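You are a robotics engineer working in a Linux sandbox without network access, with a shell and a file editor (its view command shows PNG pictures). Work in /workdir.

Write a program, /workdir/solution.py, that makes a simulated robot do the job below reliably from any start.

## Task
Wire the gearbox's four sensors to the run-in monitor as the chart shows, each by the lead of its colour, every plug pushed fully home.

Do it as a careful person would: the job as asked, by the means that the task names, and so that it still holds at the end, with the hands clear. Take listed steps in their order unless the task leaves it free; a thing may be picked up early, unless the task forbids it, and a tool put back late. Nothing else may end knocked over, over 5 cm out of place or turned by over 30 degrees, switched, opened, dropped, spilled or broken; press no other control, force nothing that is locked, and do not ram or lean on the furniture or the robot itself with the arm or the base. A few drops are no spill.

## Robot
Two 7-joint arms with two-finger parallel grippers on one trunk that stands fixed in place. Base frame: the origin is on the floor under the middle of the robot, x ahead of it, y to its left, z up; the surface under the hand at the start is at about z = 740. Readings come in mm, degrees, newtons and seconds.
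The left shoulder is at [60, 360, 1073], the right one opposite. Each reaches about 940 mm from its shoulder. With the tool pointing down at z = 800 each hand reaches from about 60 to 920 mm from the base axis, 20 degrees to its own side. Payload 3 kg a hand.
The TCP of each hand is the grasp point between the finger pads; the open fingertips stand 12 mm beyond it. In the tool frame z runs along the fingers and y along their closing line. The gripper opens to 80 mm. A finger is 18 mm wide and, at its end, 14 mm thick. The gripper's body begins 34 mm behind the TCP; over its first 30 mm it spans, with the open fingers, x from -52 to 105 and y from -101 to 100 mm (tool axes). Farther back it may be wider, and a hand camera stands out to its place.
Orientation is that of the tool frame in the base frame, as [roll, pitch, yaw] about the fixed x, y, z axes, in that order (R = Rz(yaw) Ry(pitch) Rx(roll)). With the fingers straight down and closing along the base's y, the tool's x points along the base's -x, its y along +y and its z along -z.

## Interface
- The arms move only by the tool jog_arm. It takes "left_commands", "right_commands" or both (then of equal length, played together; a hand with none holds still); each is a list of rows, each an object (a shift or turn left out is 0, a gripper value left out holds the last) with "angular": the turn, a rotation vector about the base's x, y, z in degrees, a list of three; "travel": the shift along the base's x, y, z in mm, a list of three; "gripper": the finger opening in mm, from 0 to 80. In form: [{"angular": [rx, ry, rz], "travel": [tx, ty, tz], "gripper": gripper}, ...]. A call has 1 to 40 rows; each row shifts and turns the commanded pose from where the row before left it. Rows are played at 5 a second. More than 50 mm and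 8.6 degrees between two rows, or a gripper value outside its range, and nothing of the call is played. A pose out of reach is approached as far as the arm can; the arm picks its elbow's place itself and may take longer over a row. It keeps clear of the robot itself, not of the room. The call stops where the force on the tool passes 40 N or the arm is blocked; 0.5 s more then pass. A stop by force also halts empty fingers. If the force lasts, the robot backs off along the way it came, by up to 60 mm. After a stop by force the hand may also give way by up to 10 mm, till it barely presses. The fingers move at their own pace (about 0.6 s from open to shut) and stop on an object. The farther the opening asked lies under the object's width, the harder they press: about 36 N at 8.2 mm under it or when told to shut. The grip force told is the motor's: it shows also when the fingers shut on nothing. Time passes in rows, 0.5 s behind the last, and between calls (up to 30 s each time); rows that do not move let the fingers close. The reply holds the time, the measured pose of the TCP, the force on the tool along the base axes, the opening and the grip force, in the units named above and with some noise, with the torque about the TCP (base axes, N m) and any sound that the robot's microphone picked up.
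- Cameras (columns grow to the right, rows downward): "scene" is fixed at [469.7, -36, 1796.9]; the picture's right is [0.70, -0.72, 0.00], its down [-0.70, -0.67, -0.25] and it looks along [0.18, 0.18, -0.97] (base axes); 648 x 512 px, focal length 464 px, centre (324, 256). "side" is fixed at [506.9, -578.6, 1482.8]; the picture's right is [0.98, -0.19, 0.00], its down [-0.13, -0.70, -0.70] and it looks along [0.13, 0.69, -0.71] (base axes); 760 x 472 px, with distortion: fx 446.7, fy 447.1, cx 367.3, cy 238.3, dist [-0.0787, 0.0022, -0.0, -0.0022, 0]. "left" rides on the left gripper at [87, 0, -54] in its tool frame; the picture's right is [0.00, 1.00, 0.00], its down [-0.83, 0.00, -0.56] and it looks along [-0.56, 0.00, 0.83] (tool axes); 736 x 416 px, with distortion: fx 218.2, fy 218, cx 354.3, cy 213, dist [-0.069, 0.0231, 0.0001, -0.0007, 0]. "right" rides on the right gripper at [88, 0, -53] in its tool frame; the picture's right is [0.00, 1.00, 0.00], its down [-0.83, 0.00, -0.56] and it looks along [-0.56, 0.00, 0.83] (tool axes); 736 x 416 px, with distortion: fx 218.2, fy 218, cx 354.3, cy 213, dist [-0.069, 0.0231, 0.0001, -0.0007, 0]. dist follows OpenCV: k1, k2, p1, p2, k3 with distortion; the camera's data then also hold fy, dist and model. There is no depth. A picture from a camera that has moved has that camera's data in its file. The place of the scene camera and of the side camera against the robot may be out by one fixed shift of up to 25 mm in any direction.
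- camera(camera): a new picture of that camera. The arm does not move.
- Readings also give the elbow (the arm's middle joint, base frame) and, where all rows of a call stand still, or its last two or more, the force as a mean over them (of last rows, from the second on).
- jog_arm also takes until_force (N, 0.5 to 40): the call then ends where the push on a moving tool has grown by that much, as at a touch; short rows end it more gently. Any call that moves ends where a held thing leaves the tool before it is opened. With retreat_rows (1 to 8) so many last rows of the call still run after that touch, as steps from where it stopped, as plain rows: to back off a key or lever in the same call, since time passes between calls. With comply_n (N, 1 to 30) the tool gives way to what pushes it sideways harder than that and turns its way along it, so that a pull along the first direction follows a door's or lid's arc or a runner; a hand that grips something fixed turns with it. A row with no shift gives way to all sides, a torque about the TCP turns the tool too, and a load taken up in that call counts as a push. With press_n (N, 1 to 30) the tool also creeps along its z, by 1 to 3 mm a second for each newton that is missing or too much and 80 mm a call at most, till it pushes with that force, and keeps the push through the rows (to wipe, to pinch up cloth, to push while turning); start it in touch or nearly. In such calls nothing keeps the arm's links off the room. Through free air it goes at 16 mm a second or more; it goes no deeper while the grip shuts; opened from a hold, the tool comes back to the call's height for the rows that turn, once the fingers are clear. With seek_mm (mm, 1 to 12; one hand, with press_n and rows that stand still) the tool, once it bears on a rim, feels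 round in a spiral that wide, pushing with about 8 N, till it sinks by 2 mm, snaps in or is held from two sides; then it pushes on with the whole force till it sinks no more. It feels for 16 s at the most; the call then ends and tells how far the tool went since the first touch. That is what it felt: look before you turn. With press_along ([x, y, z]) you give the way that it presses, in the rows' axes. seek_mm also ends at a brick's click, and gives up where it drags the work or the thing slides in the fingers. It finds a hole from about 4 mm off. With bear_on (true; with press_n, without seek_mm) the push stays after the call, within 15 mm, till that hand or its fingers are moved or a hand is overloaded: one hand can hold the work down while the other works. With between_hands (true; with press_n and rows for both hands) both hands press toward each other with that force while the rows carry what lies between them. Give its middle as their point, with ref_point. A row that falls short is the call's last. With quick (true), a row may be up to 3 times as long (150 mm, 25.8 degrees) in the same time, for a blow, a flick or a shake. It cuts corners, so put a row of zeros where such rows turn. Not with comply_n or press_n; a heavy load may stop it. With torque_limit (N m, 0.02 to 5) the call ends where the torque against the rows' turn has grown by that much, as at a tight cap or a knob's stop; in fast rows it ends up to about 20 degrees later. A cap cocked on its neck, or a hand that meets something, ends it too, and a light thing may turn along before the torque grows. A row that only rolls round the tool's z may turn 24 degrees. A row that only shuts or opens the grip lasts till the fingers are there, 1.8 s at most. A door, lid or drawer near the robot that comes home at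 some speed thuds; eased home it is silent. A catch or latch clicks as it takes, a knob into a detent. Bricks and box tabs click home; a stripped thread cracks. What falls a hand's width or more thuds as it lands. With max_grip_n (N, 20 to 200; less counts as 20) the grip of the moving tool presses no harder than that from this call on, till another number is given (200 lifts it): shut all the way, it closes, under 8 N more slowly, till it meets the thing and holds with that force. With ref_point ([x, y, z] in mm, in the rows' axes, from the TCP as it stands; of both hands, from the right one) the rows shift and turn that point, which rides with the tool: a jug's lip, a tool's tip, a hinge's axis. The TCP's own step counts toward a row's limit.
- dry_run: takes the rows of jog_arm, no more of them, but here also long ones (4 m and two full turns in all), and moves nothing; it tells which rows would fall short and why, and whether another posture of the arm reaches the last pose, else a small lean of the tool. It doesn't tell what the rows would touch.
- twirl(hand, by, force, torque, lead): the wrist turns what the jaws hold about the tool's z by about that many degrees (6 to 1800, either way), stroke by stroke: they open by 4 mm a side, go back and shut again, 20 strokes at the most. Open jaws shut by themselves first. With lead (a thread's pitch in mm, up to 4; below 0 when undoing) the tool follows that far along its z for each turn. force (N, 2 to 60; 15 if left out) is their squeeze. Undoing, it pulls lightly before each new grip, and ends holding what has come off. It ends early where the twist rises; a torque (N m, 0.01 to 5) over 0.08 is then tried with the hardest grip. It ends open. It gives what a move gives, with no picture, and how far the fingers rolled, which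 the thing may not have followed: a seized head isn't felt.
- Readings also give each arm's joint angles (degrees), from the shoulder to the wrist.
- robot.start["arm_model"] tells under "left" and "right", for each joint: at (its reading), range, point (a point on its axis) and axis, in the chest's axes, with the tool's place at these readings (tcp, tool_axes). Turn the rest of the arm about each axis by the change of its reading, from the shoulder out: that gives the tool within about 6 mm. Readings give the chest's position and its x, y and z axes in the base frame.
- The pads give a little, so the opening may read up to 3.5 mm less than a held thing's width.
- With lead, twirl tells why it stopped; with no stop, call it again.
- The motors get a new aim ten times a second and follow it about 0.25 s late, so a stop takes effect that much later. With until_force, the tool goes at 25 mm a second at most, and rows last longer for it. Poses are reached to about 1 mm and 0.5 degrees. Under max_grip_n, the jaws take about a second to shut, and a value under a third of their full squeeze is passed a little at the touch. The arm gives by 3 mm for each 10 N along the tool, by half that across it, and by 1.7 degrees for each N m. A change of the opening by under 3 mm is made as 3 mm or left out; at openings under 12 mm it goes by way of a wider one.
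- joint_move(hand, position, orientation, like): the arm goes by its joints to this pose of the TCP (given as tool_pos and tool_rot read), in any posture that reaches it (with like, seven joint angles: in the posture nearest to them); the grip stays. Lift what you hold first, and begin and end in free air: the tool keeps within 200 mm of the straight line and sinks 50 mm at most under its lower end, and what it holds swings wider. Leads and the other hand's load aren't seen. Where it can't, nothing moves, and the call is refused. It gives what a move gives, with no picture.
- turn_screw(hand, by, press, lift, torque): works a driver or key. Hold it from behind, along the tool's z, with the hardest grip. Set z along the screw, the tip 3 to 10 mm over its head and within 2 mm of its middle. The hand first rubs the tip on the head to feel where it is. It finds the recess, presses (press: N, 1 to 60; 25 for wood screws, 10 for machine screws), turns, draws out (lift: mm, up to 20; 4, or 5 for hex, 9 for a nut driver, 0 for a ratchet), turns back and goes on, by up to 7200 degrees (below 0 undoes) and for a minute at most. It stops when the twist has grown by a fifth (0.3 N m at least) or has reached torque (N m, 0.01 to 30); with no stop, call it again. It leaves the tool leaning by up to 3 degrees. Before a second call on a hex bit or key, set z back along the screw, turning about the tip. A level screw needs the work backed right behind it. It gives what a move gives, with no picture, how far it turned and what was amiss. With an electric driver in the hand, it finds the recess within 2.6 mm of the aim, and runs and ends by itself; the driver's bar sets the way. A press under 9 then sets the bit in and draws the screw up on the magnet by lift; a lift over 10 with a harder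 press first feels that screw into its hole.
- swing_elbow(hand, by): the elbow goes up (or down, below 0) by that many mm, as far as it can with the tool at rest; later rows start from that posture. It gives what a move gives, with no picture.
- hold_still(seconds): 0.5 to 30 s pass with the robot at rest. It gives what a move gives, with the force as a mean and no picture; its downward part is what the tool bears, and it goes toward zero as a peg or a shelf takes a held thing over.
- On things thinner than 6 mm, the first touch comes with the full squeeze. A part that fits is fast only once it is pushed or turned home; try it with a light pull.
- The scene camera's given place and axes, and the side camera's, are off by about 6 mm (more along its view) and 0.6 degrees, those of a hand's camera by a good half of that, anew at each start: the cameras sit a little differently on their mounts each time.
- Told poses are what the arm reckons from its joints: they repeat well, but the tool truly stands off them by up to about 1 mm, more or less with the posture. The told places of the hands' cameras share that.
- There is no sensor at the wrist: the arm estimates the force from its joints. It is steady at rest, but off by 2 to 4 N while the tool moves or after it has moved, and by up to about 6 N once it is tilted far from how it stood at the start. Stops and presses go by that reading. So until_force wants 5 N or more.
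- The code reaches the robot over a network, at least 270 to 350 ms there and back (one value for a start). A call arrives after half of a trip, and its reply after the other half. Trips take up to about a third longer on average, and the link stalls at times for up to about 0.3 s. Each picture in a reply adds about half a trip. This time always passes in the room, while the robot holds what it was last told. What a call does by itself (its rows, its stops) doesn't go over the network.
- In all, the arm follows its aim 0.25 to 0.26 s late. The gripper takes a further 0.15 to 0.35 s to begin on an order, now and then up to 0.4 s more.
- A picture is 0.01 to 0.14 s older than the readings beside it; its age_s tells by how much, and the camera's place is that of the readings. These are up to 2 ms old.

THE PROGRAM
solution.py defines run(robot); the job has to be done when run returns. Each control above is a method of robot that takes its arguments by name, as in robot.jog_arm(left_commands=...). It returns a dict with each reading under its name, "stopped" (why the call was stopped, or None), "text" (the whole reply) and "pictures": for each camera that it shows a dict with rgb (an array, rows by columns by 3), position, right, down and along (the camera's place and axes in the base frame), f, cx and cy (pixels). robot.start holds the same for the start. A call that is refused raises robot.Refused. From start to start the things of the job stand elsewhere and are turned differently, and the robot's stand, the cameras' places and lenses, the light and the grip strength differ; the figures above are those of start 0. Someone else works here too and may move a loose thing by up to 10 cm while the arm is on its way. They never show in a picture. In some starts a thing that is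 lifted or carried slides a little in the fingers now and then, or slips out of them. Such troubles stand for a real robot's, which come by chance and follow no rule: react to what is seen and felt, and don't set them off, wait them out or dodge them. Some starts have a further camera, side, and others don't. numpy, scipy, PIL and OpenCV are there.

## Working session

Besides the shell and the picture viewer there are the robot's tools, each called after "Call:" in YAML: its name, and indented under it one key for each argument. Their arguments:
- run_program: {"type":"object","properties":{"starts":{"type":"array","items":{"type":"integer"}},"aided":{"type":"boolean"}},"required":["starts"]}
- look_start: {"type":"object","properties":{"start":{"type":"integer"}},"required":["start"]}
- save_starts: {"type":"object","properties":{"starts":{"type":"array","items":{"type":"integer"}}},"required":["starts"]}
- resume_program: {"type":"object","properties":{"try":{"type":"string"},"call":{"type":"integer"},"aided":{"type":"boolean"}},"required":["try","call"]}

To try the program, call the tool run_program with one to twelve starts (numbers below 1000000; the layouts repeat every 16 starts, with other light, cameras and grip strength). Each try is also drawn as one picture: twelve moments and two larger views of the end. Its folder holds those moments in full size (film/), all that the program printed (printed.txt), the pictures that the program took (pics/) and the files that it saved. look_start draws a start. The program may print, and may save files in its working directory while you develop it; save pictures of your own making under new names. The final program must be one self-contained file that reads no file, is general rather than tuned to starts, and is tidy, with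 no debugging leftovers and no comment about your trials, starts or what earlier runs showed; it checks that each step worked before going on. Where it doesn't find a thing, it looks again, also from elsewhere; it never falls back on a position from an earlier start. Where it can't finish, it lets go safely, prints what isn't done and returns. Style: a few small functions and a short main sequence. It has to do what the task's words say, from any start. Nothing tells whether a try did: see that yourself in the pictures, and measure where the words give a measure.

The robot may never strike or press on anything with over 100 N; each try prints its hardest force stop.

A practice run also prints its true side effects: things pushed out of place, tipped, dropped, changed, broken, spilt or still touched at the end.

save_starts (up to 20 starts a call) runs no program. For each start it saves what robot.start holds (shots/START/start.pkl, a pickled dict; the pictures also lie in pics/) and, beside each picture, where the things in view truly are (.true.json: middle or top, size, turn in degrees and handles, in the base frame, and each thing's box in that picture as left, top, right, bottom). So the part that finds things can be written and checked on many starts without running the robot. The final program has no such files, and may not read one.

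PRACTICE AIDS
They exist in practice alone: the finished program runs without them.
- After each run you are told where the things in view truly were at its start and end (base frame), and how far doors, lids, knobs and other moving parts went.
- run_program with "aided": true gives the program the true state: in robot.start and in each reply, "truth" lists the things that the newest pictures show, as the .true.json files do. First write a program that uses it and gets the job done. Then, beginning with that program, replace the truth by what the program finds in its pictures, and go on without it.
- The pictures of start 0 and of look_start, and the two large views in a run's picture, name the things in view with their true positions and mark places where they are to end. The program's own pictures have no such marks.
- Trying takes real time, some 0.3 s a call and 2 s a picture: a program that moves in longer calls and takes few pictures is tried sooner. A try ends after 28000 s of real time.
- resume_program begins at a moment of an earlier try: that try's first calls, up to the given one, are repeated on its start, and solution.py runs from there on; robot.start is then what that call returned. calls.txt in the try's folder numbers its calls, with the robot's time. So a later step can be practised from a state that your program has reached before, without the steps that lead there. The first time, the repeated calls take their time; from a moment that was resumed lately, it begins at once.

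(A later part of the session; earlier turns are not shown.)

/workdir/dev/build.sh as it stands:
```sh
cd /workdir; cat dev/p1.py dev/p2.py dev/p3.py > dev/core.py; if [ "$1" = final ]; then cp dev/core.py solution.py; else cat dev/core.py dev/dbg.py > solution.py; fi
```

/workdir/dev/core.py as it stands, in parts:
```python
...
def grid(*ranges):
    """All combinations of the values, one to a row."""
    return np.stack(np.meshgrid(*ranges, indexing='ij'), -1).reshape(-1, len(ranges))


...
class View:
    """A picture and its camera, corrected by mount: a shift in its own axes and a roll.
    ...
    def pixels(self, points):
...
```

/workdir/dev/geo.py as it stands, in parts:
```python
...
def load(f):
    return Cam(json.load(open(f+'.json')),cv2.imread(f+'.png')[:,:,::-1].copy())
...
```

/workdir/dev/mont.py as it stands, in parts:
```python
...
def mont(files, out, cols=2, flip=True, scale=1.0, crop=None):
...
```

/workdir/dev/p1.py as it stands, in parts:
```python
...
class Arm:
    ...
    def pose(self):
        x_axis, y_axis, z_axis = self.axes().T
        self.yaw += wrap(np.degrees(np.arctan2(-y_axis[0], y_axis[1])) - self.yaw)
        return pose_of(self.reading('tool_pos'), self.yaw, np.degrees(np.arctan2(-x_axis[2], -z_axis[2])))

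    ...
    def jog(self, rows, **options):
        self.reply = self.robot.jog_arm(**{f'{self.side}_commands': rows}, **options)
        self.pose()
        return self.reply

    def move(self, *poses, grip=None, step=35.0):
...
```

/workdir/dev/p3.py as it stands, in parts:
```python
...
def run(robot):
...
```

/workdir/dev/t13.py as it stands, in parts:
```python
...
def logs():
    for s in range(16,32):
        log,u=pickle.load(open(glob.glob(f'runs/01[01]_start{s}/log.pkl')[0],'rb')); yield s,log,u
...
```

```bash
cd /workdir && for s in 45 38; do echo == $s; grep -v "check pic\|gap pic\|heard: snap" runs/018_start$s/detail.txt | cut -c1-200 | awk '!(prev==$0){print} {prev=$0}' | head -90; done
```

```text
== 45
t=45.1 pic14 rg[-135,13]96 rm[-83,248]-87 bg[7,233]84 bm[-20,29]-93 yg[-29,10]73 ym[-36,239]-88 gg[-80,103]82 gm[-69,154]-89
  -> tow blue plug for socket 2 of the gearbox
   grasp [ -3.    0.    6.7 -10.   10. ] 14.1
   hold [ 3.   0.  -6.9] False 13.0
   laid [-107.  278.] [755.6  89.8  10.2]
t=99.1 pic17 rg[-135,13]95 rm[-83,247]-86 bg[-110,293]53 bm[-73,-164]24 yg[-29,10]73 ym[-36,239]-89 gg[-80,103]81 gm[-70,154]-90
  -> plug yellow plug for socket 3 of the gearbox
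   grasp [ -9.    0.    7.7 -70.   20. ] 5.9
   hold [ 9.   0.  -7.7] True 13.0
   ready pic19 (array([ 8.2,  0.3, -7.9]), 90) [18, 35, 2, 119, -48, 10, 65]
   push True [-22.5   1.4  10.4]
t=157.6 pic23 rg[-135,13]95 rm[-83,248]-86 bg[-109,293]53 bm[-70,-169]-3 yg:home ym[-37,175]-80 gg[-80,105]80 gm[-70,154]-90
  -> plug green plug for socket 4 of the gearbox
   grasp [ -9.    0.    7.7 -40.   20. ] 3.3
   hold [ 9.   0.  -7.3] True 13.0
   ready pic25 (array([11.6, -0.6, -7.9]), 90) [13, 39, 13, 112, -56, 18, 73]
   push True [-25.6  -0.3   8.3]
t=214.9 pic29 rg[-142,13]97 rm[-83,247]-86 bg[-110,293]53 bm[-71,-166]-4 yg:home ym[-37,175]-79 gg:home gm[-75,131]-90
  -> plug blue plug for socket 1 of the monitor
   grasp [-11.    0.    8.2   0.   30. ] 0.5
   hold [11.   0.  -8.4] True 13.2
   ready pic31 (array([ 8.7, -0.3, -7.6]), 88) [12, 38, 11, 113, -87, 16, 103]
   push True [-24.5   0.3   9.5]
t=267.7 pic35 rg[-142,13]96 rm[-83,248]-86 bg[-122,260]68 bm:home yg:home ym[-37,175]-80 gg:home gm[-75,132]-90
  -> plug red plug for socket 3 of the monitor
   grasp [-9.   0.   8.2 20.  30. ] 2.2
   hold [ 9.   0.  -9.3] True 12.8
   ready pic37 (array([ 13.5,  -1.6, -10.6]), 90) [44, 38, -28, 131, -18, -13, 45]
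   push True [-27.9   0.5   9.5]
t=323.9 pic41 rg[-141,-7]98 rm:home bg[-122,259]68 bm:home yg:home ym[-37,175]-80 gg:home gm[-73,135]-91
  -> plug yellow plug for socket 4 of the monitor
   grasp [-9.   0.   8.2 70.  30. ] 6.5
   hold [ 9.   0.  -8.6] True 12.8
   ready pic43 (array([16.1, -0.7, -9.4]), 90) [39, 38, -31, 132, -31, -17, 52]
   push True [-28.5   0.4  10.2]
t=377.8 pic47 rg[-139,-5]94 rm:home bg[-122,259]67 bm:home yg:home ym:home gg:home gm[-132,167]-79
  -> plug green plug for socket 2 of the monitor
   grasp [-11.    0.    8.2 -10.   30. ] 1.3
   hold [11.   0.  -7.8] True 13.0
   ready pic49 (array([15.1, -1.5, -9.1]), 90) [50, 39, -25, 128, 7, -10, 28]
   push True [-29.4   0.1   9.2]
t=429.5 pic53 rg[-136,2]86 rm:home bg[-122,259]68 bm:home yg:home ym:home gg:home gm:home
  -> plug blue plug for socket 2 of the gearbox
   grasp [-11.    0.    7.7   0.   20. ] 0.0
   hold [11.   0.  -7.9] True 13.0
   ready pic55 (array([12.1,  0.2, -8.4]), 91) [18, 33, -4, 125, -43, 3, 57]
   push True [-27.1  -0.3   8.7]
   TROUBLE no loose plug is seen where a hand can take it
t=504.6 pic63 rg[-137,-7]-157 rm:home bg:home bm:home yg:home ym:home gg:home gm:home
  -> plug red plug for socket 1 of the gearbox
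   grasp [-3.   0.   9.3  0.   0. ] 15.2
   TROUBLE the red plug for socket 1 of the gearbox is not lying as it was seen
   TROUBLE no loose plug is seen where a hand can take it
t=552.3 pic70 rg[-137,-7]-157 rm:home bg:home bm:home yg:home ym:home gg:home gm:home
  -> plug red plug for socket 1 of the gearbox
   grasp [ -3.    0.    9.3 -20.    0. ] 19.2
   TROUBLE the red plug for socket 1 of the gearbox is not lying as it was seen
   TROUBLE no loose plug is seen where a hand can take it
t=601.2 pic77 rg[-137,-8]-154 rm:home bg:home bm:home yg:home ym:home gg:home gm:home
  -> plug red plug for socket 1 of the gearbox
   grasp [-3.   0.   9.3 20.   0. ] 21.9
   hold [  3.   0. -10.] False 12.8
     jog left 628.1 [] [ 551.6  145.6  781.6 -137.6   -0.2] [ 0.  -0.3  2.6] 0.0 ['stopped in row 4 (left hand): the held thing left the tool']
   TROUBLE the left arm stopped in row 4 (left hand): the held thing left the tool; the commanded pose is now the measured one
     jog left 640.0 [] [ 514.3  207.9  796.1 -209.5   -0. ] [-0.4 -0.9  0.1] 0.0 ['left hand out of reach, approached as far as the arm can: row 11 (row 11: joint 7 at its end (1 is at the shoulder); 
   TROUBLE the left arm cannot reach its goal
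   TROUBLE there is no free place for the red plug for socket 1 of the gearbox
     jog left 659.2 [] [ 514.   209.5  861.5 -209.8   -0. ] [-1.   0.4  1.2] 80.1 ['left hand out of reach, approached as far as the arm can: row 1 (row 1: joint 2, 7 at its end (1 is at the shoulder)
   TROUBLE the left arm cannot reach its goal
== 38
t=45.1 pic14 rg[-45,6]92 rm[-93,252]-89 bg[-70,102]84 bm[-113,159]-91 yg[-133,99]96 ym[-52,152]-82 gg[-129,221]101 gm[-25,16]-100
  -> tow green plug for socket 4 of the gearbox
   grasp [-11.    0.    7.7   0.   20. ] 0.1
   hold [11.   0.  -7.2] True 12.8
   laid [-172.  207.] [755.2  90.1  20. ]
t=95.0 pic17 rg[-53,7]71 rm[-92,240]-90 bg[-72,98]73 bm[-113,152]-85 yg[-133,99]95 ym[-52,148]-75 gg[-175,232]33 gm:loose
  -> plug red plug for socket 1 of the gearbox
   grasp [ -9.    0.    7.7 -50.   20. ] 4.3
   hold [ 9.   0.  -7.8] True 13.0
   ready pic19 (array([ 9.8,  1. , -8.1]), 90) [-5, 40, 5, 112, -20, 8, 19]
   push True [-23.    0.2   9.8]
t=146.5 pic23 rg:home rm[-103,97]-78 bg[-72,97]72 bm[-113,152]-84 yg[-133,98]91 ym[-52,148]-73 gg[-175,232]33 gm:loose
  -> plug yellow plug for socket 3 of the gearbox
   grasp [-11.    0.    8.2   0.   30. ] 0.6
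   hold [11.   0.  -8.4] True 12.8
   ready pic25 (array([11.6,  0.4, -9. ]), 90) [26, 44, -13, 114, 0, -5, 19]
     jog left 202.9 ['press_n', 'seek_mm', 'press_along'] [756.7 219.8 798.6   0.2  29.6] [-9.5  1.8 -1.2] 12.8 ['the left tool went since the first touch: [4.1, 1.0, 5.9]']
   push False [-28.1   0.8  14.5]
   ready pic26 (array([ 10.9,   0. , -10.3]), 85) [26, 44, -14, 114, 0, -6, 19]
     jog left 217.1 ['press_n', 'seek_mm', 'press_along'] [759.3 217.2 786.    0.4  28.5] [-2.1  1.  -1.2] 12.8 ['the left tool went since the first touch: [9.9, -1.3, -5.7]', 'stopped in row 5 (left 
     jog left 220.6 ['until_force'] [765.2 216.6 779.6   0.6  26.9] [ 0.9  1.7 -2.4] 12.8 ["stopped in row 14 (left hand): the force on the tool changed by as much as was asked; the commanded pose now
   push False [ -7.2  -2.9 -14. ]
     jog left 236.6 ['until_force'] [624.3 315.6 759.1  90.2  29.9] [ 2.1  2.1 -0.4] 12.8 ["stopped in row 11 (left hand): the force on the tool changed by as much as was asked; the commanded pose now
   laid [-160.   67.] [759.1  90.2  29.9]
t=251.8 pic29 rg:home rm[-103,96]-78 bg[-72,98]72 bm[-113,152]-84 yg[-160,76]76 ym[-51,148]-67 gg[-175,232]32 gm:loose
  -> plug blue plug for socket 1 of the monitor
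   grasp [-11.    0.    8.2   0.   30. ] 0.5
   hold [11.   0.  -9.4] True 12.8
   ready pic31 (array([10.7,  0.2, -8.5]), 90) [49, 55, -22, 91, -4, 12, 44]
   push True [-24.4   0.6   9.5]
     jog right 298.8 [] [767.1  17.4 917.1   0.1  -1. ] [ 1.4  0.9 -2. ] 23.8 ['right hand out of reach, approached as far as the arm can: row 3 (row 3: the arm is stretched; short by 7.0 mm and 3.0 d
   TROUBLE the right arm cannot reach its goal
t=302.1 pic34 rg:home rm[-104,94]-84 bg[-69,138]70 bm:home yg[-161,76]76 ym[-51,149]-65 gg[-175,232]33 gm:loose
  -> plug green plug for socket 4 of the gearbox
   grasp [-11.    0.    7.7   0.   20. ] 0.0
   hold [11.   0.  -7.8] True 12.8
   ready pic36 (array([11.7,  0.8, -8. ]), 90) [39, 47, -21, 104, 25, 14, 4]
   push True [-26.6   0.2   9.9]
t=359.1 pic40 rg:home rm[-104,94]-84 bg[-69,138]68 bm:home yg[-161,76]76 ym[-51,149]-63 gg:home gm:loose
  -> plug yellow plug for socket 3 of the gearbox
   grasp [-11.    0.    7.7   0.   20. ] 3.1
   hold [11.   0.  -7.4] True 12.8
   ready pic42 (array([11.8,  0.2, -7.4]), 90) [22, 42, -10, 109, 6, 10, 11]
   push True [-26.5   0.    8.7]
t=414.7 pic46 rg:home rm[-104,94]-84 bg[-69,138]70 bm:home yg:home ym[-57,153]-65 gg:home gm:loose
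  -> plug yellow plug for socket 4 of the monitor
   grasp [-9.   0.   8.2 40.  30. ] 3.8
   hold [ 9.   0.  -8.7] True 13.0
   ready pic48 (array([ 9.9, -0.7, -9.2]), 90) [33, 46, -17, 108, -13, -1, 37]
   push True [-23.5   0.4   9.9]
t=466.5 pic52 rg:home rm[-129,98]-77 bg[-69,138]70 bm:home yg:home ym:home gg:home gm[-137,-169]-83
  -> plug red plug for socket 3 of the monitor
   grasp [-11.    0.    8.2   0.   30. ] 0.5
   hold [11.   0.  -8.9] True 12.8
   ready pic54 (array([10.1, -1. , -8.1]), 90) [41, 49, -20, 104, -4, 3, 35]
   push True [-24.8   0.8   9.1]
     jog right 509.4 [] [785.3 -85.9 920.2   0.2  -8.3] [ 0.5  1.3 -0.4] 23.8 ['right hand out of reach, approached as far as the arm can: row 4 (row 4: the arm is stretched; short by 4.0 mm and 2.0 d
   TROUBLE the right arm cannot reach its goal
t=519.1 pic57 rg:home rm:home bg[-68,139]73 bm:home yg:home ym:home gg:home gm[-130,-167]-7
  -> plug green plug for socket 2 of the monitor
   grasp [-3.   0.   9.3  0.   0. ] 14.9
   hold [ 3.   0.  -9.4] False 12.5
     jog right 544.6 [] [610.8  61.3 808.3 -60.2  -0.4] [12.8  9.1 -2.4] 12.5 ['stopped in row 9 (right hand): the force on the tool passed its limit at 55 N (the readings are from after the stop)']
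   TROUBLE the right arm stopped in row 9 (right hand): the force on the tool passed its limit at 55 N (the readings are from after the stop); the commanded pose is now the measured one
     jog right 547.1 [] [610.   57.4 812.9 -66.3  -0.6] [15.9 12.6 -3. ] 12.5 ['stopped in row 3 (right hand): the force on the tool passed its limit at 47 N (the readings are from after the stop)']
   TROUBLE the right arm stopped in row 3 (right hand): the force on the tool passed its limit at 47 N (the readings are from after the stop); the commanded pose is now the measured one
     jog right 549.6 [] [610.7  57.8 817.7 -65.4  -0.9] [15.2 10.4 -1.2] 12.5 ['stopped in row 3 (right hand): the force on the tool passed its limit at 47 N (the readings are from after the stop)']
   TROUBLE the right arm stopped in row 3 (right hand): the force on the tool passed its limit at 47 N (the readings are from after the stop); the commanded pose is now the measured one
     jog right 552.1 [] [612.3  54.2 821.8 -72.7  -1.4] [14.3 10.4 -1.6] 12.5 ['stopped in row 3 (right hand): the force on the tool passed its limit at 46 N (the readings are from after the stop)']
   TROUBLE the right arm stopped in row 3 (right hand): the force on the tool passed its limit at 46 N (the readings are from after the stop); the commanded pose is now the measured one
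     jog right 554.6 [] [613.1  52.8 825.6 -74.4  -2. ] [13.8 12.8 -3.3] 12.5 ['stopped in row 2 (right hand): the force on the tool passed its limit at 46 N (the readings are from after the stop)']
   TROUBLE the right arm stopped in row 2 (right hand): the force on the tool passed its limit at 46 N (the readings are from after the stop); the commanded pose is now the measured one
     jog right 556.9 [] [613.3  53.4 829.  -72.1  -2. ] [15.1 11.8 -3. ] 12.5 ['stopped in row 2 (right hand): the force on the tool passed its limit at 46 N (the readings are from after the stop)']
   TROUBLE the right arm stopped in row 2 (right hand): the force on the tool passed its limit at 46 N (the readings are from after the stop); the commanded pose is now the measured one
     jog right 559.1 [] [614.5  49.5 831.4 -77.6  -2.5] [16.  14.4 -4.3] 12.5 ['stopped in row 3 (right hand): the force on the tool passed its limit at 60 N (the readings are from after the stop)']
   TROUBLE the right arm stopped in row 3 (right hand): the force on the tool passed its limit at 60 N (the readings are from after the stop); the commanded pose is now the measured one
     jog right 561.2 [] [615.7  49.  835.1 -78.4  -2.9] [13.5 15.4 -4.6] 12.5 ['stopped in row 3 (right hand): the force on the tool passed its limit at 46 N (the readings are from after the stop)']
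   TROUBLE the right arm stopped in row 3 (right hand): the force on the tool passed its limit at 46 N (the readings are from after the stop); the commanded pose is now the measured one
     jog right 563.6 [] [616.3  49.8 837.3 -74.9  -3. ] [13.9 15.4 -3.5] 12.5 ['stopped in row 3 (right hand): the force on the tool passed its limit at 56 N (the readings are from after the stop)']
   TROUBLE the right arm stopped in row 3 (right hand): the force on the tool passed its limit at 56 N (the readings are from after the stop); the commanded pose is now the measured one
     jog right 565.5 [] [628.7  -7.7 819.6 -85.8  -2.8] [17.4 10.8 -2.6] 12.5 ['stopped in row 4 (right hand): the force on the tool passed its limit at 53 N (the readings are from after the stop)']
   TROUBLE the right arm stopped in row 4 (right hand): the force on the tool passed its limit at 53 N (the readings are from after the stop); the commanded pose is now the measured one
     jog right 567.6 [] [629.2  -9.1 824.2 -81.3  -3. ] [13.5 19.3 -1.8] 12.5 ['stopped in row 3 (right hand): the force on the tool passed its limit at 50 N (the readings are from after the stop)']
   TROUBLE the right arm stopped in row 3 (right hand): the force on the tool passed its limit at 50 N (the readings are from after the stop); the commanded pose is now the measured one
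     jog right 569.5 [] [630.4 -11.7 822.  -73.6  -2.6] [12.5 18.1 -3.4] 12.5 ['stopped in row 3 (right hand): the force on the tool passed its limit at 50 N (the readings are from after the stop)']
   TROUBLE the right arm stopped in row 3 (right hand): the force on the tool passed its limit at 50 N (the readings are from after the stop); the commanded pose is now the measured one
     jog right 571.4 [] [630.8 -14.8 826.2 -80.   -2.8] [16.6 16.7 -3.5] 12.5 ['stopped in row 3 (right hand): the force on the tool passed its limit at 57 N (the readings are from after the stop)']
   TROUBLE the right arm stopped in row 3 (right hand): the force on the tool passed its limit at 57 N (the readings are from after the stop); the commanded pose is now the measured one
     jog right 573.3 [] [630.9 -15.1 830.  -79.7  -2.9] [16.  15.4 -5.9] 12.5 ['stopped in row 2 (right hand): the force on the tool passed its limit at 45 N (the readings are from after the stop)']
   TROUBLE the right arm stopped in row 2 (right hand): the force on the tool passed its limit at 45 N (the readings are from after the stop); the commanded pose is now the measured one
```

```bash
cd /workdir && cat dev/show.py dev/mont.py && ls runs/018_start38 runs/018_start38/film | head -40 && ls start0/pics
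```

```text
import sys,pickle,glob,numpy as np,cv2
sys.path.insert(0,'/workdir/dev')
from mont import mont
def show(run,sel,out='v/a.png',cols=4,crop=None,scale=1):
    log=pickle.load(open(f'/workdir/runs/{run}/log.pkl','rb')); ims=[]
    for l in log:
        if (l['n'] in sel if not isinstance(sel,str) else l['tag']==sel):
            im=l['pic']['rgb'][::-1,::-1,::-1].copy()
            if crop: im=im[crop[1]:crop[3],crop[0]:crop[2]].copy()
            cv2.putText(im,f"{l['n']} {l['tag']}",(3,12),0,.45,(0,255,255),1); ims.append(im)
    if out: mont(ims,'/workdir/'+out,cols=cols,scale=scale)
    return ims
if __name__=='__main__':
    show(sys.argv[1],[int(a) for a in sys.argv[2:]],cols=2)
import sys, cv2, numpy as np
def mont(files, out, cols=2, flip=True, scale=1.0, crop=None):
    ims=[]
    for f in files:
        im=cv2.imread(f) if isinstance(f,str) else f
        if isinstance(f,str) and flip and ('left' in f.split('/')[-1] or 'right' in f.split('/')[-1]): im=im[::-1,::-1]
        if crop: im=im[crop[1]:crop[3],crop[0]:crop[2]]
        im=cv2.resize(im,None,fx=scale,fy=scale,interpolation=cv2.INTER_CUBIC if scale>1 else cv2.INTER_AREA)
        if isinstance(f,str): cv2.putText(im,f.split('/')[-1][:-4],(3,14),0,0.5,(0,255,255),1)
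        ims.append(im)
    h=max(i.shape[0] for i in ims); w=max(i.shape[1] for i in ims)
    ims=[np.pad(i,((0,h-i.shape[0]),(0,w-i.shape[1]),(0,0))) for i in ims]
    while len(ims)%cols: ims.append(np.zeros_like(ims[0]))
    cv2.imwrite(out,np.vstack([np.hstack(ims[i:i+cols]) for i in range(0,len(ims),cols)]))
if __name__=='__main__':
    mont(sys.argv[2:],sys.argv[1])
runs/018_start38:
calls.txt
detail.txt
film
film.png
log.pkl
pics
printed.txt
solution.py

runs/018_start38/film:
00_0s.png
01_24s.png
02_57s.png
03_81s.png
04_107s.png
05_135s.png
06_179s.png
07_246s.png
08_313s.png
09_397s.png
10_519s.png
11_621s.png
000_left.json
000_left.png
000_right.json
000_right.png
000_scene.json
000_scene.png
000_side.json
000_side.png
```

View /workdir/runs/018_start38/film.png

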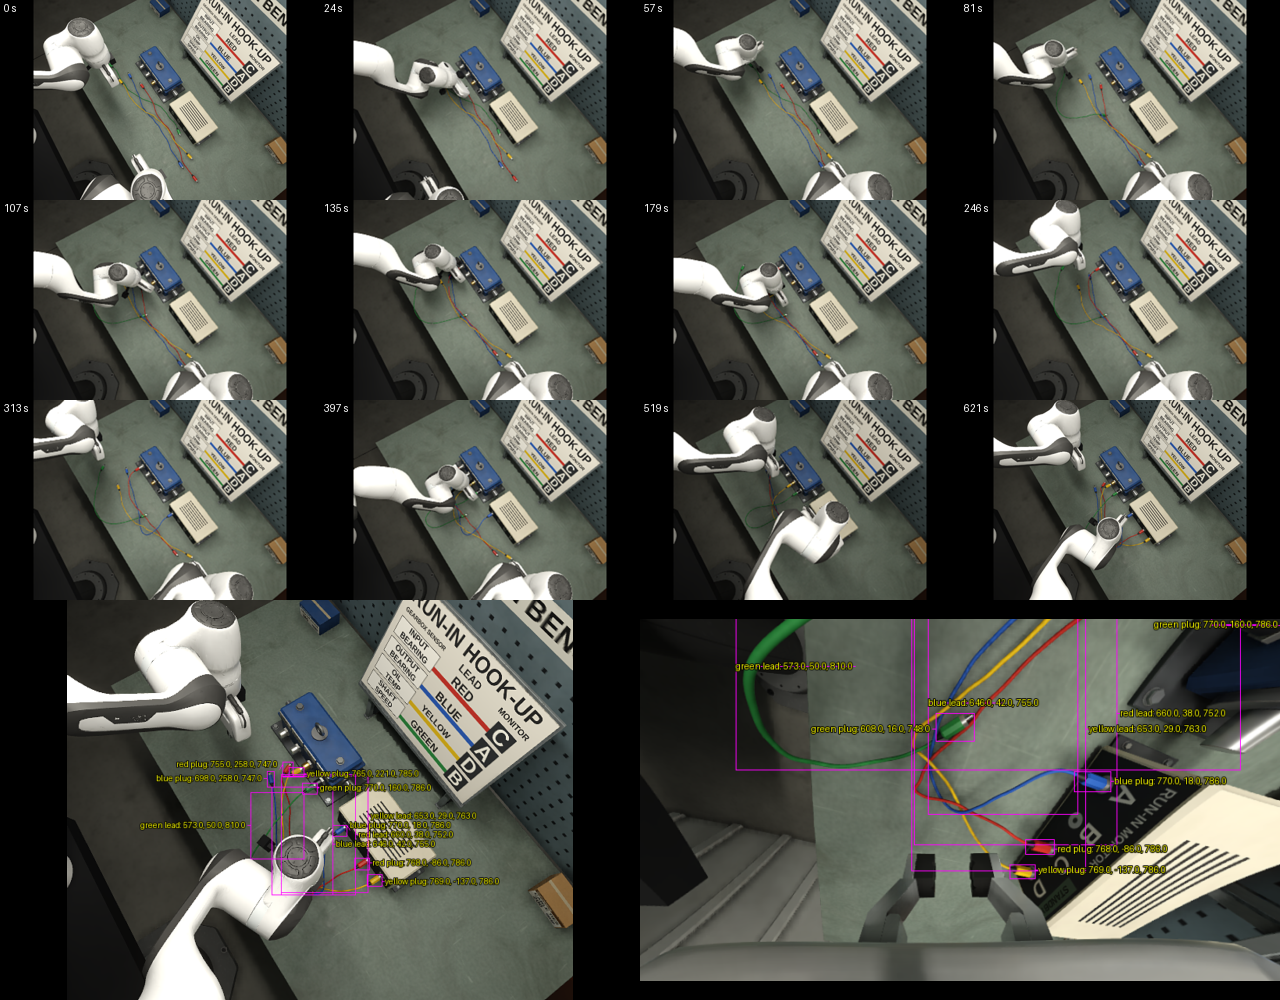

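```bash
cd /workdir && cat dev/t13.py dev/t16.py; ls v | head -50
```

```text
import sys, pickle, glob; sys.path.insert(0,'dev')
from p1 import *
np.set_printoptions(suppress=True,precision=2,linewidth=160)
def logs():
    for s in range(16,32):
        log,u=pickle.load(open(glob.glob(f'runs/01[01]_start{s}/log.pkl')[0],'rb')); yield s,log,u
if __name__=='__main__':
  from collections import defaultdict
  st=defaultdict(list)
  for s,log,u in logs():
    for l in log:
        if l['tag']=='survey' or l['tag'].startswith('hover'):
            v=View(l['pic'],l['mount']); b=np.median(v.rgb[:200,200:540].reshape(-1,3),0)+1
            n=cv2.GaussianBlur(v.rgb,(0,0),.7)/b
            hsv=cv2.cvtColor(n.astype(np.float32),cv2.COLOR_RGB2HSV)
            if l['tag']=='survey':
                bb=hsv[30:150,200:540].reshape(-1,3); st['bench'].append(np.percentile(bb[:,1],[50,90,95]))
            for t in l['truth']:
                if 'plug' in t['name'] and (l['tag']=='survey' or l['tag'][6:]==t['name']):
                    p=v.pixels(np.array(t['centre'])+[0,0,3])
                    if 10<p[0]<720 and 10<p[1]<300:
                        h=hsv[int(round(p[1])),int(round(p[0]))].copy(); h[0]=(h[0]+30)%360-30
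                        st[l['tag'][:3]+t['name']].append(h)
  for k in sorted(st): print(k,len(st[k]),np.percentile(st[k],[2,50,98],axis=0).T.ravel())
import sys, pickle, glob, time; sys.path.insert(0,'dev')
from core import *
from t13 import logs
class A:
    def __init__(s,side): s.side=side
for s,log,u in logs():
    units=new_units()
    for a,b in zip(units,u): a.origin,a.yaw=b
    posts=list(zip((A('left'),A('right')),units)); ends=[]
    for colour, sockets in {'red': (0, 2), 'blue': (1, 0), 'yellow': (2, 3), 'green': (3, 1)}.items():
        first, second = (End(colour, arm, unit, index) for (arm, unit), index in zip(posts, sockets))
        first.partner, second.partner = second, first
        ends += [first, second]
    views=[View(l['pic'],l['mount']) for l in log if l['tag']=='survey']
    t0=time.time(); site=Site(ends); fits=[]
    for c in COLOURS:
        P=find_plugs(site,views,ends,c); fits+=[round(float(p.fit),2) for p in P[2:]]
        for e,p in zip([e for e in ends if e.colour==c],sorted(P[:2],key=lambda p:-p.centre[1])): e.plug=p
    t1=time.time(); e,act=next_step(site,ends); t2=time.time()
    out=[]
    for x in ends:
        c=grasp_costs(among(site,ends,x),x); k=c.argmin(); P=grasp_kinds().poses[k]
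        out.append(f"{x.colour[0]}{x.unit.name[0]}:{c[k]:.0f}({P[3]:.0f},{P[4]:.0f}{'' if plugs_in(x)[k] else 'm'})")
    print(s%16,round(t1-t0,1),round(t2-t1,1),fits,' '.join(out),'->',act,e.colour,e.unit.name)
print(len(grasp_kinds().poses),grasp_kinds().hands.shape)
a.png
b.png
left0.png
left1.png
left2.png
left3.png
right0.png
right1.png
right2.png
right3.png
scene0.png
scene1.png
scene2.png
scene3.png
side0.png
side1.png
side2.png
side3.png
```

```bash
cd /workdir && sh dev/build.sh && cat > dev/top.py <<'E'
import sys, pickle, glob; sys.path.insert(0,'/workdir/dev')
from core import *
from mont import mont
def topview(views, origin, cell=2.0, u=(-340,60), v=(-440,440), z=745):
    xs=origin[0]+np.arange(u[1],u[0],-cell); ys=origin[1]+np.arange(v[1],v[0],-cell)
    P=grid(xs,ys,[z]).reshape(len(xs),len(ys),3)
    near=np.argmin([np.linalg.norm(P-w.place,axis=-1) for w in views],0)
    ims=[cv2.remap(w.rgb/w.bench*110,w.pixels(P).astype(np.float32),None,cv2.INTER_LINEAR) for w in views]
    im=np.choose(near[...,None],ims)
    return np.clip(im,0,255).astype(np.uint8)[...,::-1].copy()
if __name__=='__main__':
    from t13 import logs
    ims=[]
    for s,log,u in logs():
        views=[View(l['pic'],l['mount']) for l in log if l['tag']=='survey']
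        im=topview(views,(u[0][0]+u[1][0])/2); cv2.putText(im,str(s%16),(5,20),0,.7,(0,255,255),2); ims.append(im)
    mont(ims,'v/a.png',cols=4)
E
python3 dev/top.py
```

```text
(no output)
```

View /workdir/v/a.png

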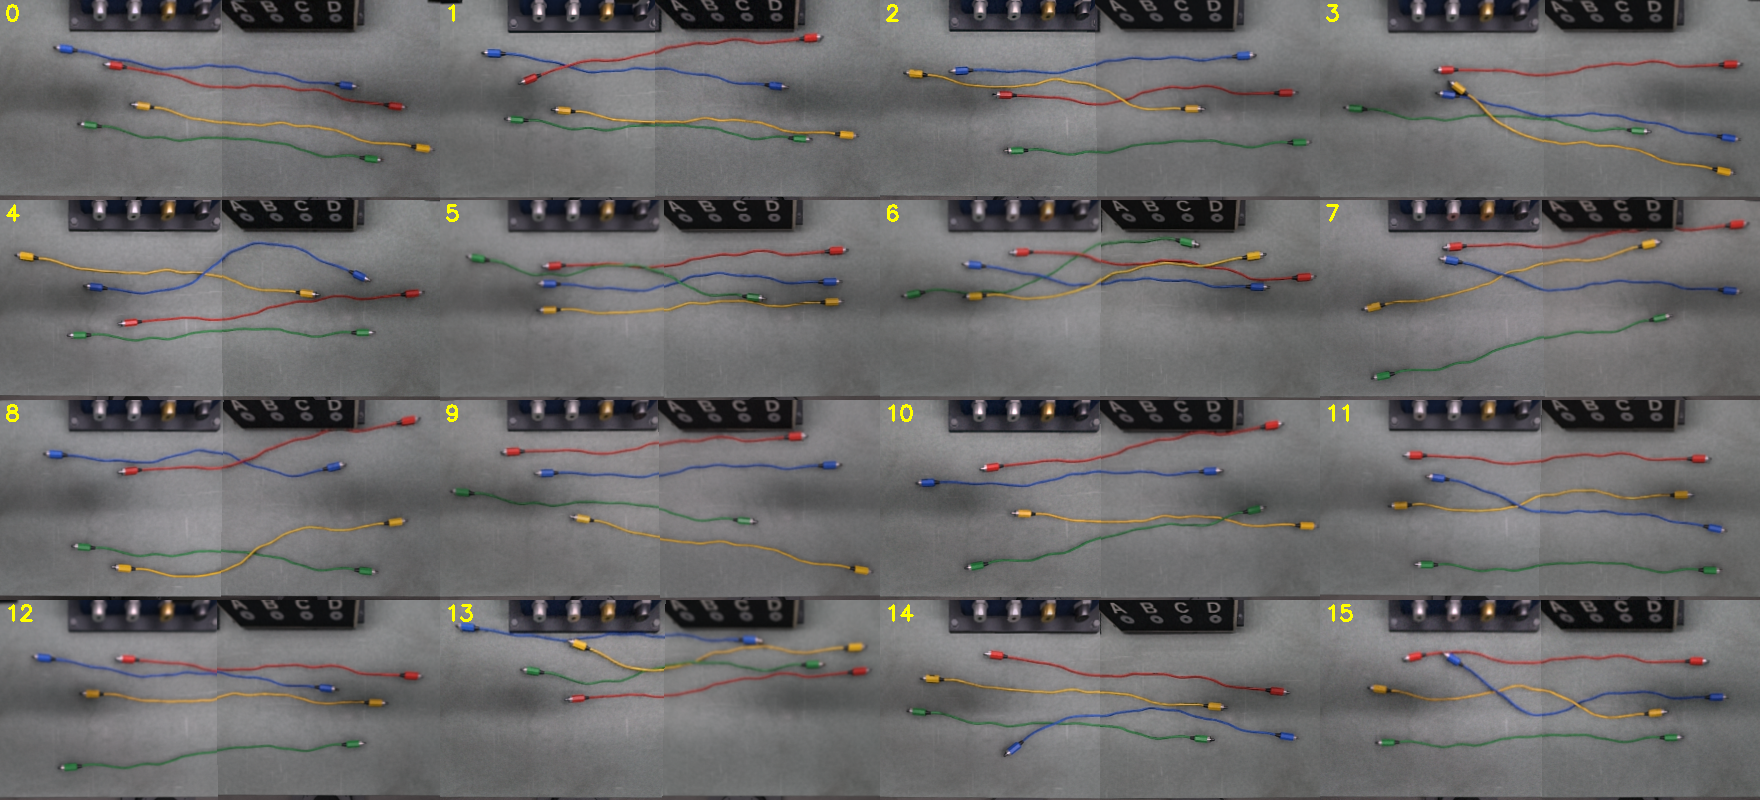

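```bash
cd /workdir && cat > dev/seq.py <<'E'
import sys, pickle, glob; sys.path.insert(0,'/workdir/dev')
from top import *
RIG={0:(685,300),1:(685,250),2:(685,150),3:(735,250),4:(635,150),5:(735,250),6:(785,250),7:(785,350),8:(585,150),9:(685,250),10:(685,300),11:(635,250),12:(635,300),13:(685,150),14:(785,200),15:(635,200)}
def seq(run,last=99,first=0):
    s=int(run.split('start')[1]); x,y=RIG[s%16]
    log=pickle.load(open(f'/workdir/runs/{run}/log.pkl','rb')); S=[l for l in log if l['tag']=='survey']; ims=[]
    for a,b in list(zip(S[::2],S[1::2]))[first:last]:
        im=topview([View(l['pic'],l['mount']) for l in (a,b)],np.array([x,y-155]),u=(-340,40)); cv2.putText(im,f"{s}:{a['n']}",(5,185),0,.5,(0,255,255),1); ims.append(im)
    return ims
if __name__=='__main__':
    ims=[]
    for a in sys.argv[1:]:
        run,*r=a.split(':'); i=seq(run,*[int(k) for k in r]); ims+=i+[i[0]*0]*(-len(i)%4)
    mont(ims,'/workdir/v/a.png',cols=4)
E
python3 dev/seq.py 018_start45:12 018_start38:12
```

```text
(no output)
```

View /workdir/v/a.png

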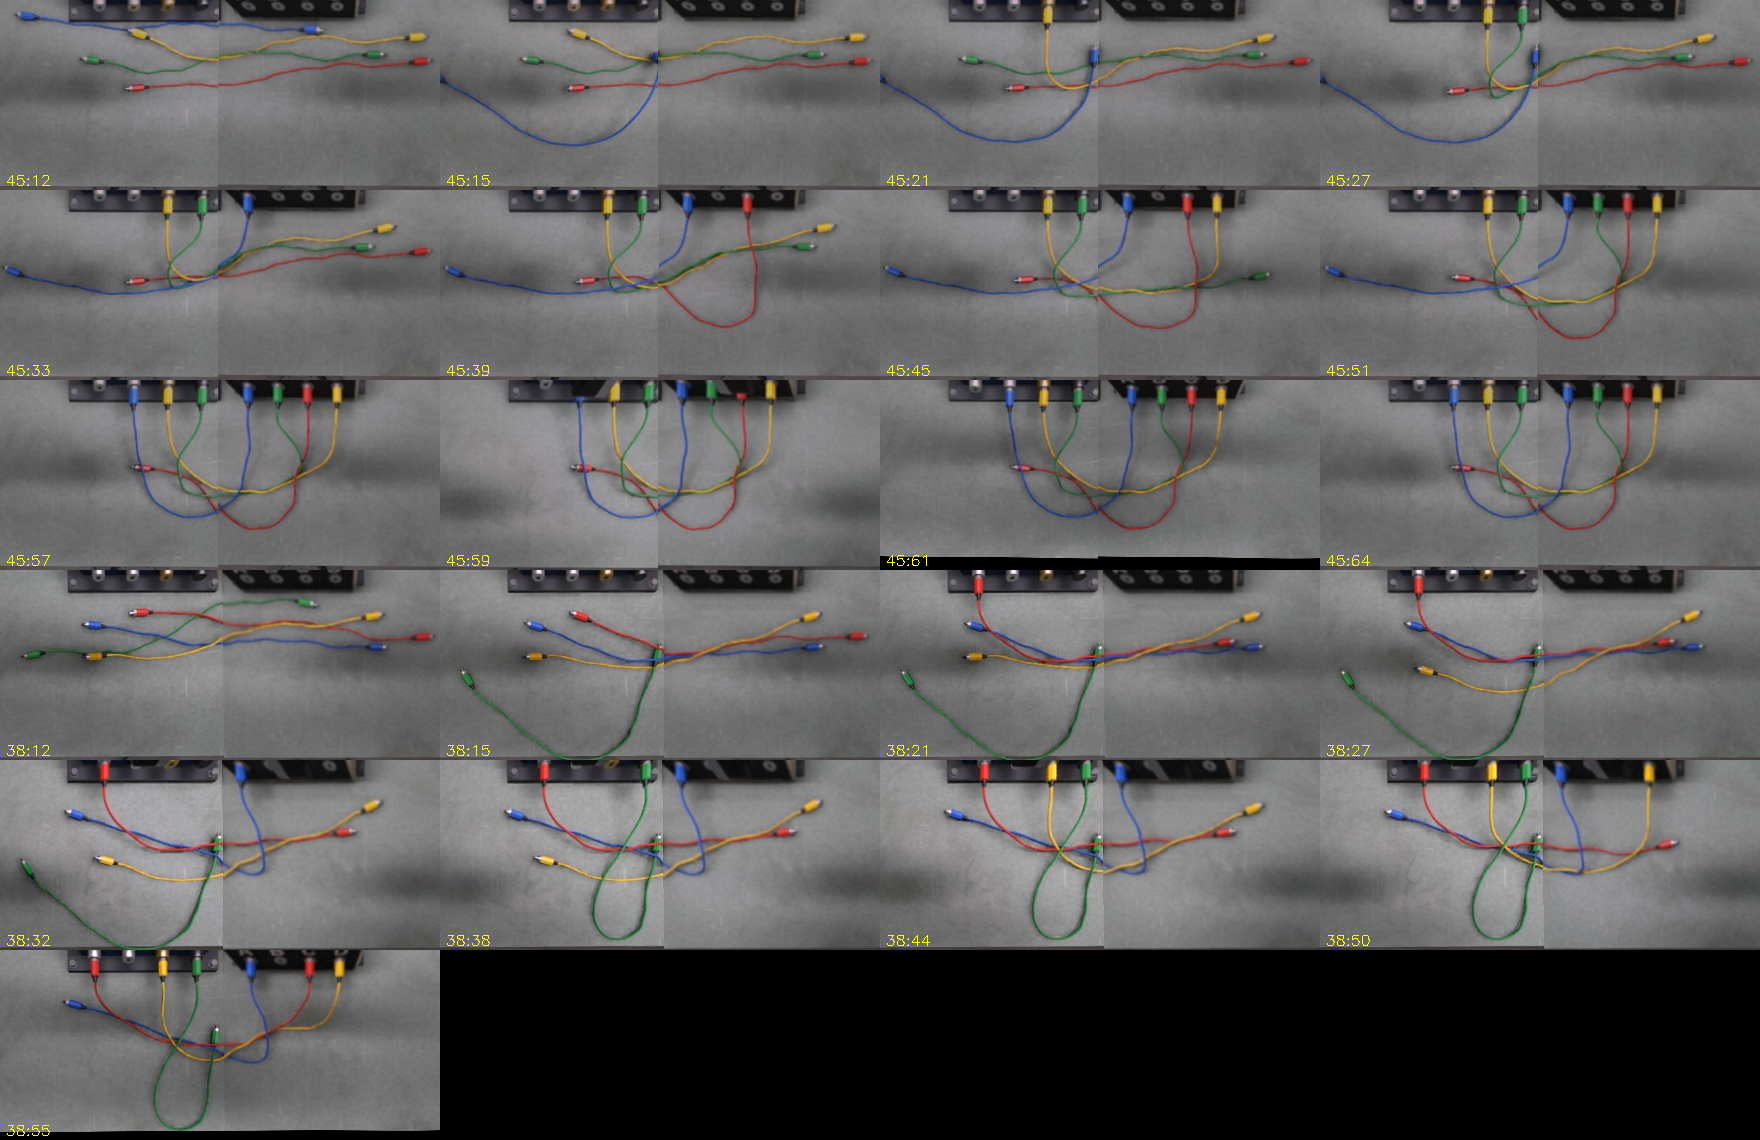

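```bash
cd /workdir && awk '$0~/seek/{print NR": "substr($0,1,200)}' runs/018_start38/calls.txt | head; sed -n 88,100p runs/018_start38/calls.txt | cut -c1-200; cat runs/018_start3[29]/detail.txt runs/016_start4/detail.txt | grep "first touch" | sed 's/.*first touch: //' | cut -c1-60
```

```text
88 155.1 s dry_run
89 161.5 s jog_arm
90 163.0 s jog_arm
91 163.3 s camera
92 165.1 s jog_arm
93 167.9 s jog_arm
94 170.3 s jog_arm
95 172.2 s jog_arm
96 173.8 s jog_arm
97 177.8 s jog_arm
98 179.5 s jog_arm
99 179.8 s camera
100 182.7 s jog_arm
[7.6, 0.8, 0.9]', 'heard: snap', 'stopped in row 5 (left han
[6.9, 0.0, 1.2]', 'heard: snap', 'stopped in row 5 (right ha
[5.9, 0.3, 1.6]', 'heard: snap', 'stopped in row 5 (right ha
[7.4, 0.3, 1.5]', 'heard: snap', 'stopped in row 5 (right ha
[7.2, -0.1, 1.4]', 'heard: snap', 'stopped in row 5 (left ha
[8.5, 0.4, 1.3]', 'heard: snap', 'stopped in row 5 (left han
[8.6, -0.2, 0.6]', 'heard: snap', 'stopped in row 5 (left ha
[8.2, 0.5, 1.2]', 'heard: snap', 'stopped in row 5 (right ha
[9.5, -0.6, 3.4]', 'heard: snap', 'stopped in row 5 (right h
[8.7, -0.1, 0.6]', 'heard: snap', 'stopped in row 5 (left ha
[7.1, -0.2, 2.0]', 'heard: snap', 'stopped in row 5 (left ha
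[3.6, -0.9, 3.5]', 'stopped in row 5 (right hand): it sank a
[8.0, 0.2, 1.5]', 'heard: snap', 'stopped in row 5 (right ha
[8.1, -0.1, 1.3]', 'heard: snap', 'stopped in row 5 (left ha
[6.2, 0.0, 0.0]', 'heard: snap', 'stopped in row 5 (right ha
[8.8, 0.0, 0.9]', 'heard: snap', 'stopped in row 5 (left han
[9.5, 2.7, 0.0]', 'heard: snap', 'stops so far: 1, the harde
[6.2, 0.5, 1.3]', 'heard: snap', 'stops so far: 1, the harde
[9.6, 3.3, 0.3]', 'heard: snap', 'stops so far: 1, the harde
[10.0, 3.7, -0.3]', 'heard: snap', 'stops so far: 1, the har
[7.5, 0.4, 0.7]', 'heard: snap', 'stops so far: 1, the harde
[3.1, -0.2, 3.2]', 'stops so far: 1, the hardest at 40 N', '
[7.0, 0.3, 1.6]', 'heard: snap', 'stops so far: 1, the harde
[9.2, 1.9, 0.5]', 'heard: snap', 'stops so far: 1, the harde
[7.9, 0.4, 1.4]', 'heard: snap', 'stops so far: 1, the harde
```

```bash
cd /workdir && cat dev/p1.py > solution.py && cat >> solution.py <<'E'

np.set_printoptions(suppress=True, precision=1, linewidth=170)
def run(robot):
    arm = Arm(robot, 'left')
    base = arm.pose()
    def truth():
        r = robot.camera(camera='left')
        t = min((t for t in r['truth'] if t['name'] == 'yellow plug'), key=lambda t: np.linalg.norm(t['centre'] - arm.pose()[:3]))
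        return np.array(t['centre']), t.get('tilt')
    print(base, truth())
    for dy, dz in [(0,0),(0,-1),(0,-2),(0,-3),(0,-4),(0,1),(0,2),(0,3),(0,4),(1,0),(2,0),(3,0),(-1,0),(-2,0),(-3,0),(0,0)]:
        start = base + [12, dy, dz, 0, 0]
        arm.move(start, step=10)
        c, _ = truth()
        r = arm.jog([{'travel': [1.0, 0, 0]}] * 25, until_force=8)
        c2, t2 = truth()
        print((dy, dz), c - [785, 220, 785.5], '->', c2 - [785, 220, 785.5], t2, arm.pose() - base, r.get('heard'))
        arm.move(arm.pose() - [12, 0, 0, 0, 0], step=3)
E
```

```text
(no output)
```

Call:
resume_program:
  try: "018_start38"
  call: 100
  aided: true

```text
start 38: the program ran to its end; ended at 320 s after 81 calls; force stops 0; side effects: mw yellow lead a is still touched; picture: runs/019_start38/film.png
truly, at the start (base frame, mm): red lead middle [719.0, -28.0, 743.0]; red plug middle [741.0, 255.0, 747.0], turned 2.0 degrees; red plug middle [693.0, -310.0, 747.0], turned 4.0 degrees; blue lead middle [688.0, 66.0, 743.0]; blue plug middle [716.0, 348.0, 747.0], turned -6.0 degrees; blue plug middle [673.0, -218.0, 747.0], turned -2.0 degrees; yellow lead middle [690.0, 69.0, 744.0]; yellow plug middle [654.0, 347.0, 747.0], turned 4.0 degrees; yellow plug middle [735.0, -210.0, 747.0], turned 9.0 degrees; green lead middle [711.0, 195.0, 743.0]; green plug middle [658.0, 469.0, 747.0], turned 11.0 degrees; green plug middle [762.0, -77.0, 747.0], turned -11.0 degrees
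truly, at the end (base frame, mm): red lead middle [669.0, 124.0, 756.0]; red plug middle [770.0, 340.0, 786.0], turned -87.0 degrees; red plug middle [683.0, -155.0, 747.0], turned 8.0 degrees; blue lead middle [664.0, 71.0, 746.0]; blue plug middle [714.0, 344.0, 747.0], turned -16.0 degrees; blue plug middle [673.0, -211.0, 747.0], turned 6.0 degrees; yellow lead middle [653.0, 50.0, 751.0]; yellow plug middle [749.0, 218.0, 784.0], turned -92.0 degrees; yellow plug middle [729.0, -207.0, 747.0], turned -159.0 degrees; green lead middle [514.0, 265.0, 745.0]; green plug middle [610.0, 481.0, 747.0], turned -58.0 degrees; green plug middle [656.0, 102.0, 747.0], turned -101.0 degrees
[726.3 217.4 792.2   0.7  29.8] (array([738., 218., 783.]), 90)
(0, 0) [-35.   -1.   -1.5] -> [-24.   -1.   -0.5] 93 [23.7  1.2  0.8  0.1  0. ] None
(0, -1) [-36.   -2.   -2.5] -> [-24.   -1.   -1.5] 95 [23.3  1.3 -0.2  0.2  0.1] None
(0, -2) [-36.   -2.   -3.5] -> [-24.   -2.   -3.5] 95 [22.7 -0.4 -1.7  0.   0. ] None
(0, -3) [-36.   -2.   -4.5] -> [-24.   -1.   -4.5] 96 [22.7  0.6 -3.  -0.1  0.1] None
(0, -4) [-35.   -2.   -4.5] -> [-25.   -2.   -5.5] 96 [22.6  0.2 -3.9 -0.   0. ] None
(0, 1) [-35.   -1.   -0.5] -> [-20.   -1.   -0.5] 93 [26.9  1.3  1.2  0.1  0. ] None
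(0, 2) [-35.   -2.    0.5] -> [-21.   -1.   -0.5] 91 [25.8  1.1  2.   0.1 -0. ] None
(0, 3) [-35.   -1.    1.5] -> [-21.   -1.    1.5] 88 [26.2  1.1  3.4  0.  -0. ] None
(0, 4) [-34.   -2.    1.5] -> [-21.   -1.    1.5] 88 [26.7  1.2  3.5  0.  -0. ] None
(1, 0) [-36.   -1.   -2.5] -> [-25.   -2.   -2.5] 88 [22.7  0.1 -0.1  0.1 -0. ] None
(2, 0) [-36.    0.   -2.5] -> [-25.    0.   -2.5] 88 [22.9  1.4 -0.2  0.1 -0. ] None
(3, 0) [-36.    1.   -2.5] -> [-25.    2.   -2.5] 88 [22.9  3.5 -0.5 -0.4 -0. ] None
(-1, 0) [-36.   -3.   -2.5] -> [-25.   -3.   -1.5] 89 [22.6 -1.   0.6  0.1 -0. ] None
(-2, 0) [-36.   -4.   -2.5] -> [-25.   -5.   -2.5] 89 [22.8 -2.8 -0.2  0.1 -0. ] None
(-3, 0) [-36.   -5.   -2.5] -> [-25.   -5.   -2.5] 89 [22.7 -3.3 -0.3 -0.4 -0. ] None
(0, 0) [-36.   -2.   -1.5] -> [-25.   -3.   -1.5] 89 [22.9 -0.7  0.8  0.1 -0. ] None
```

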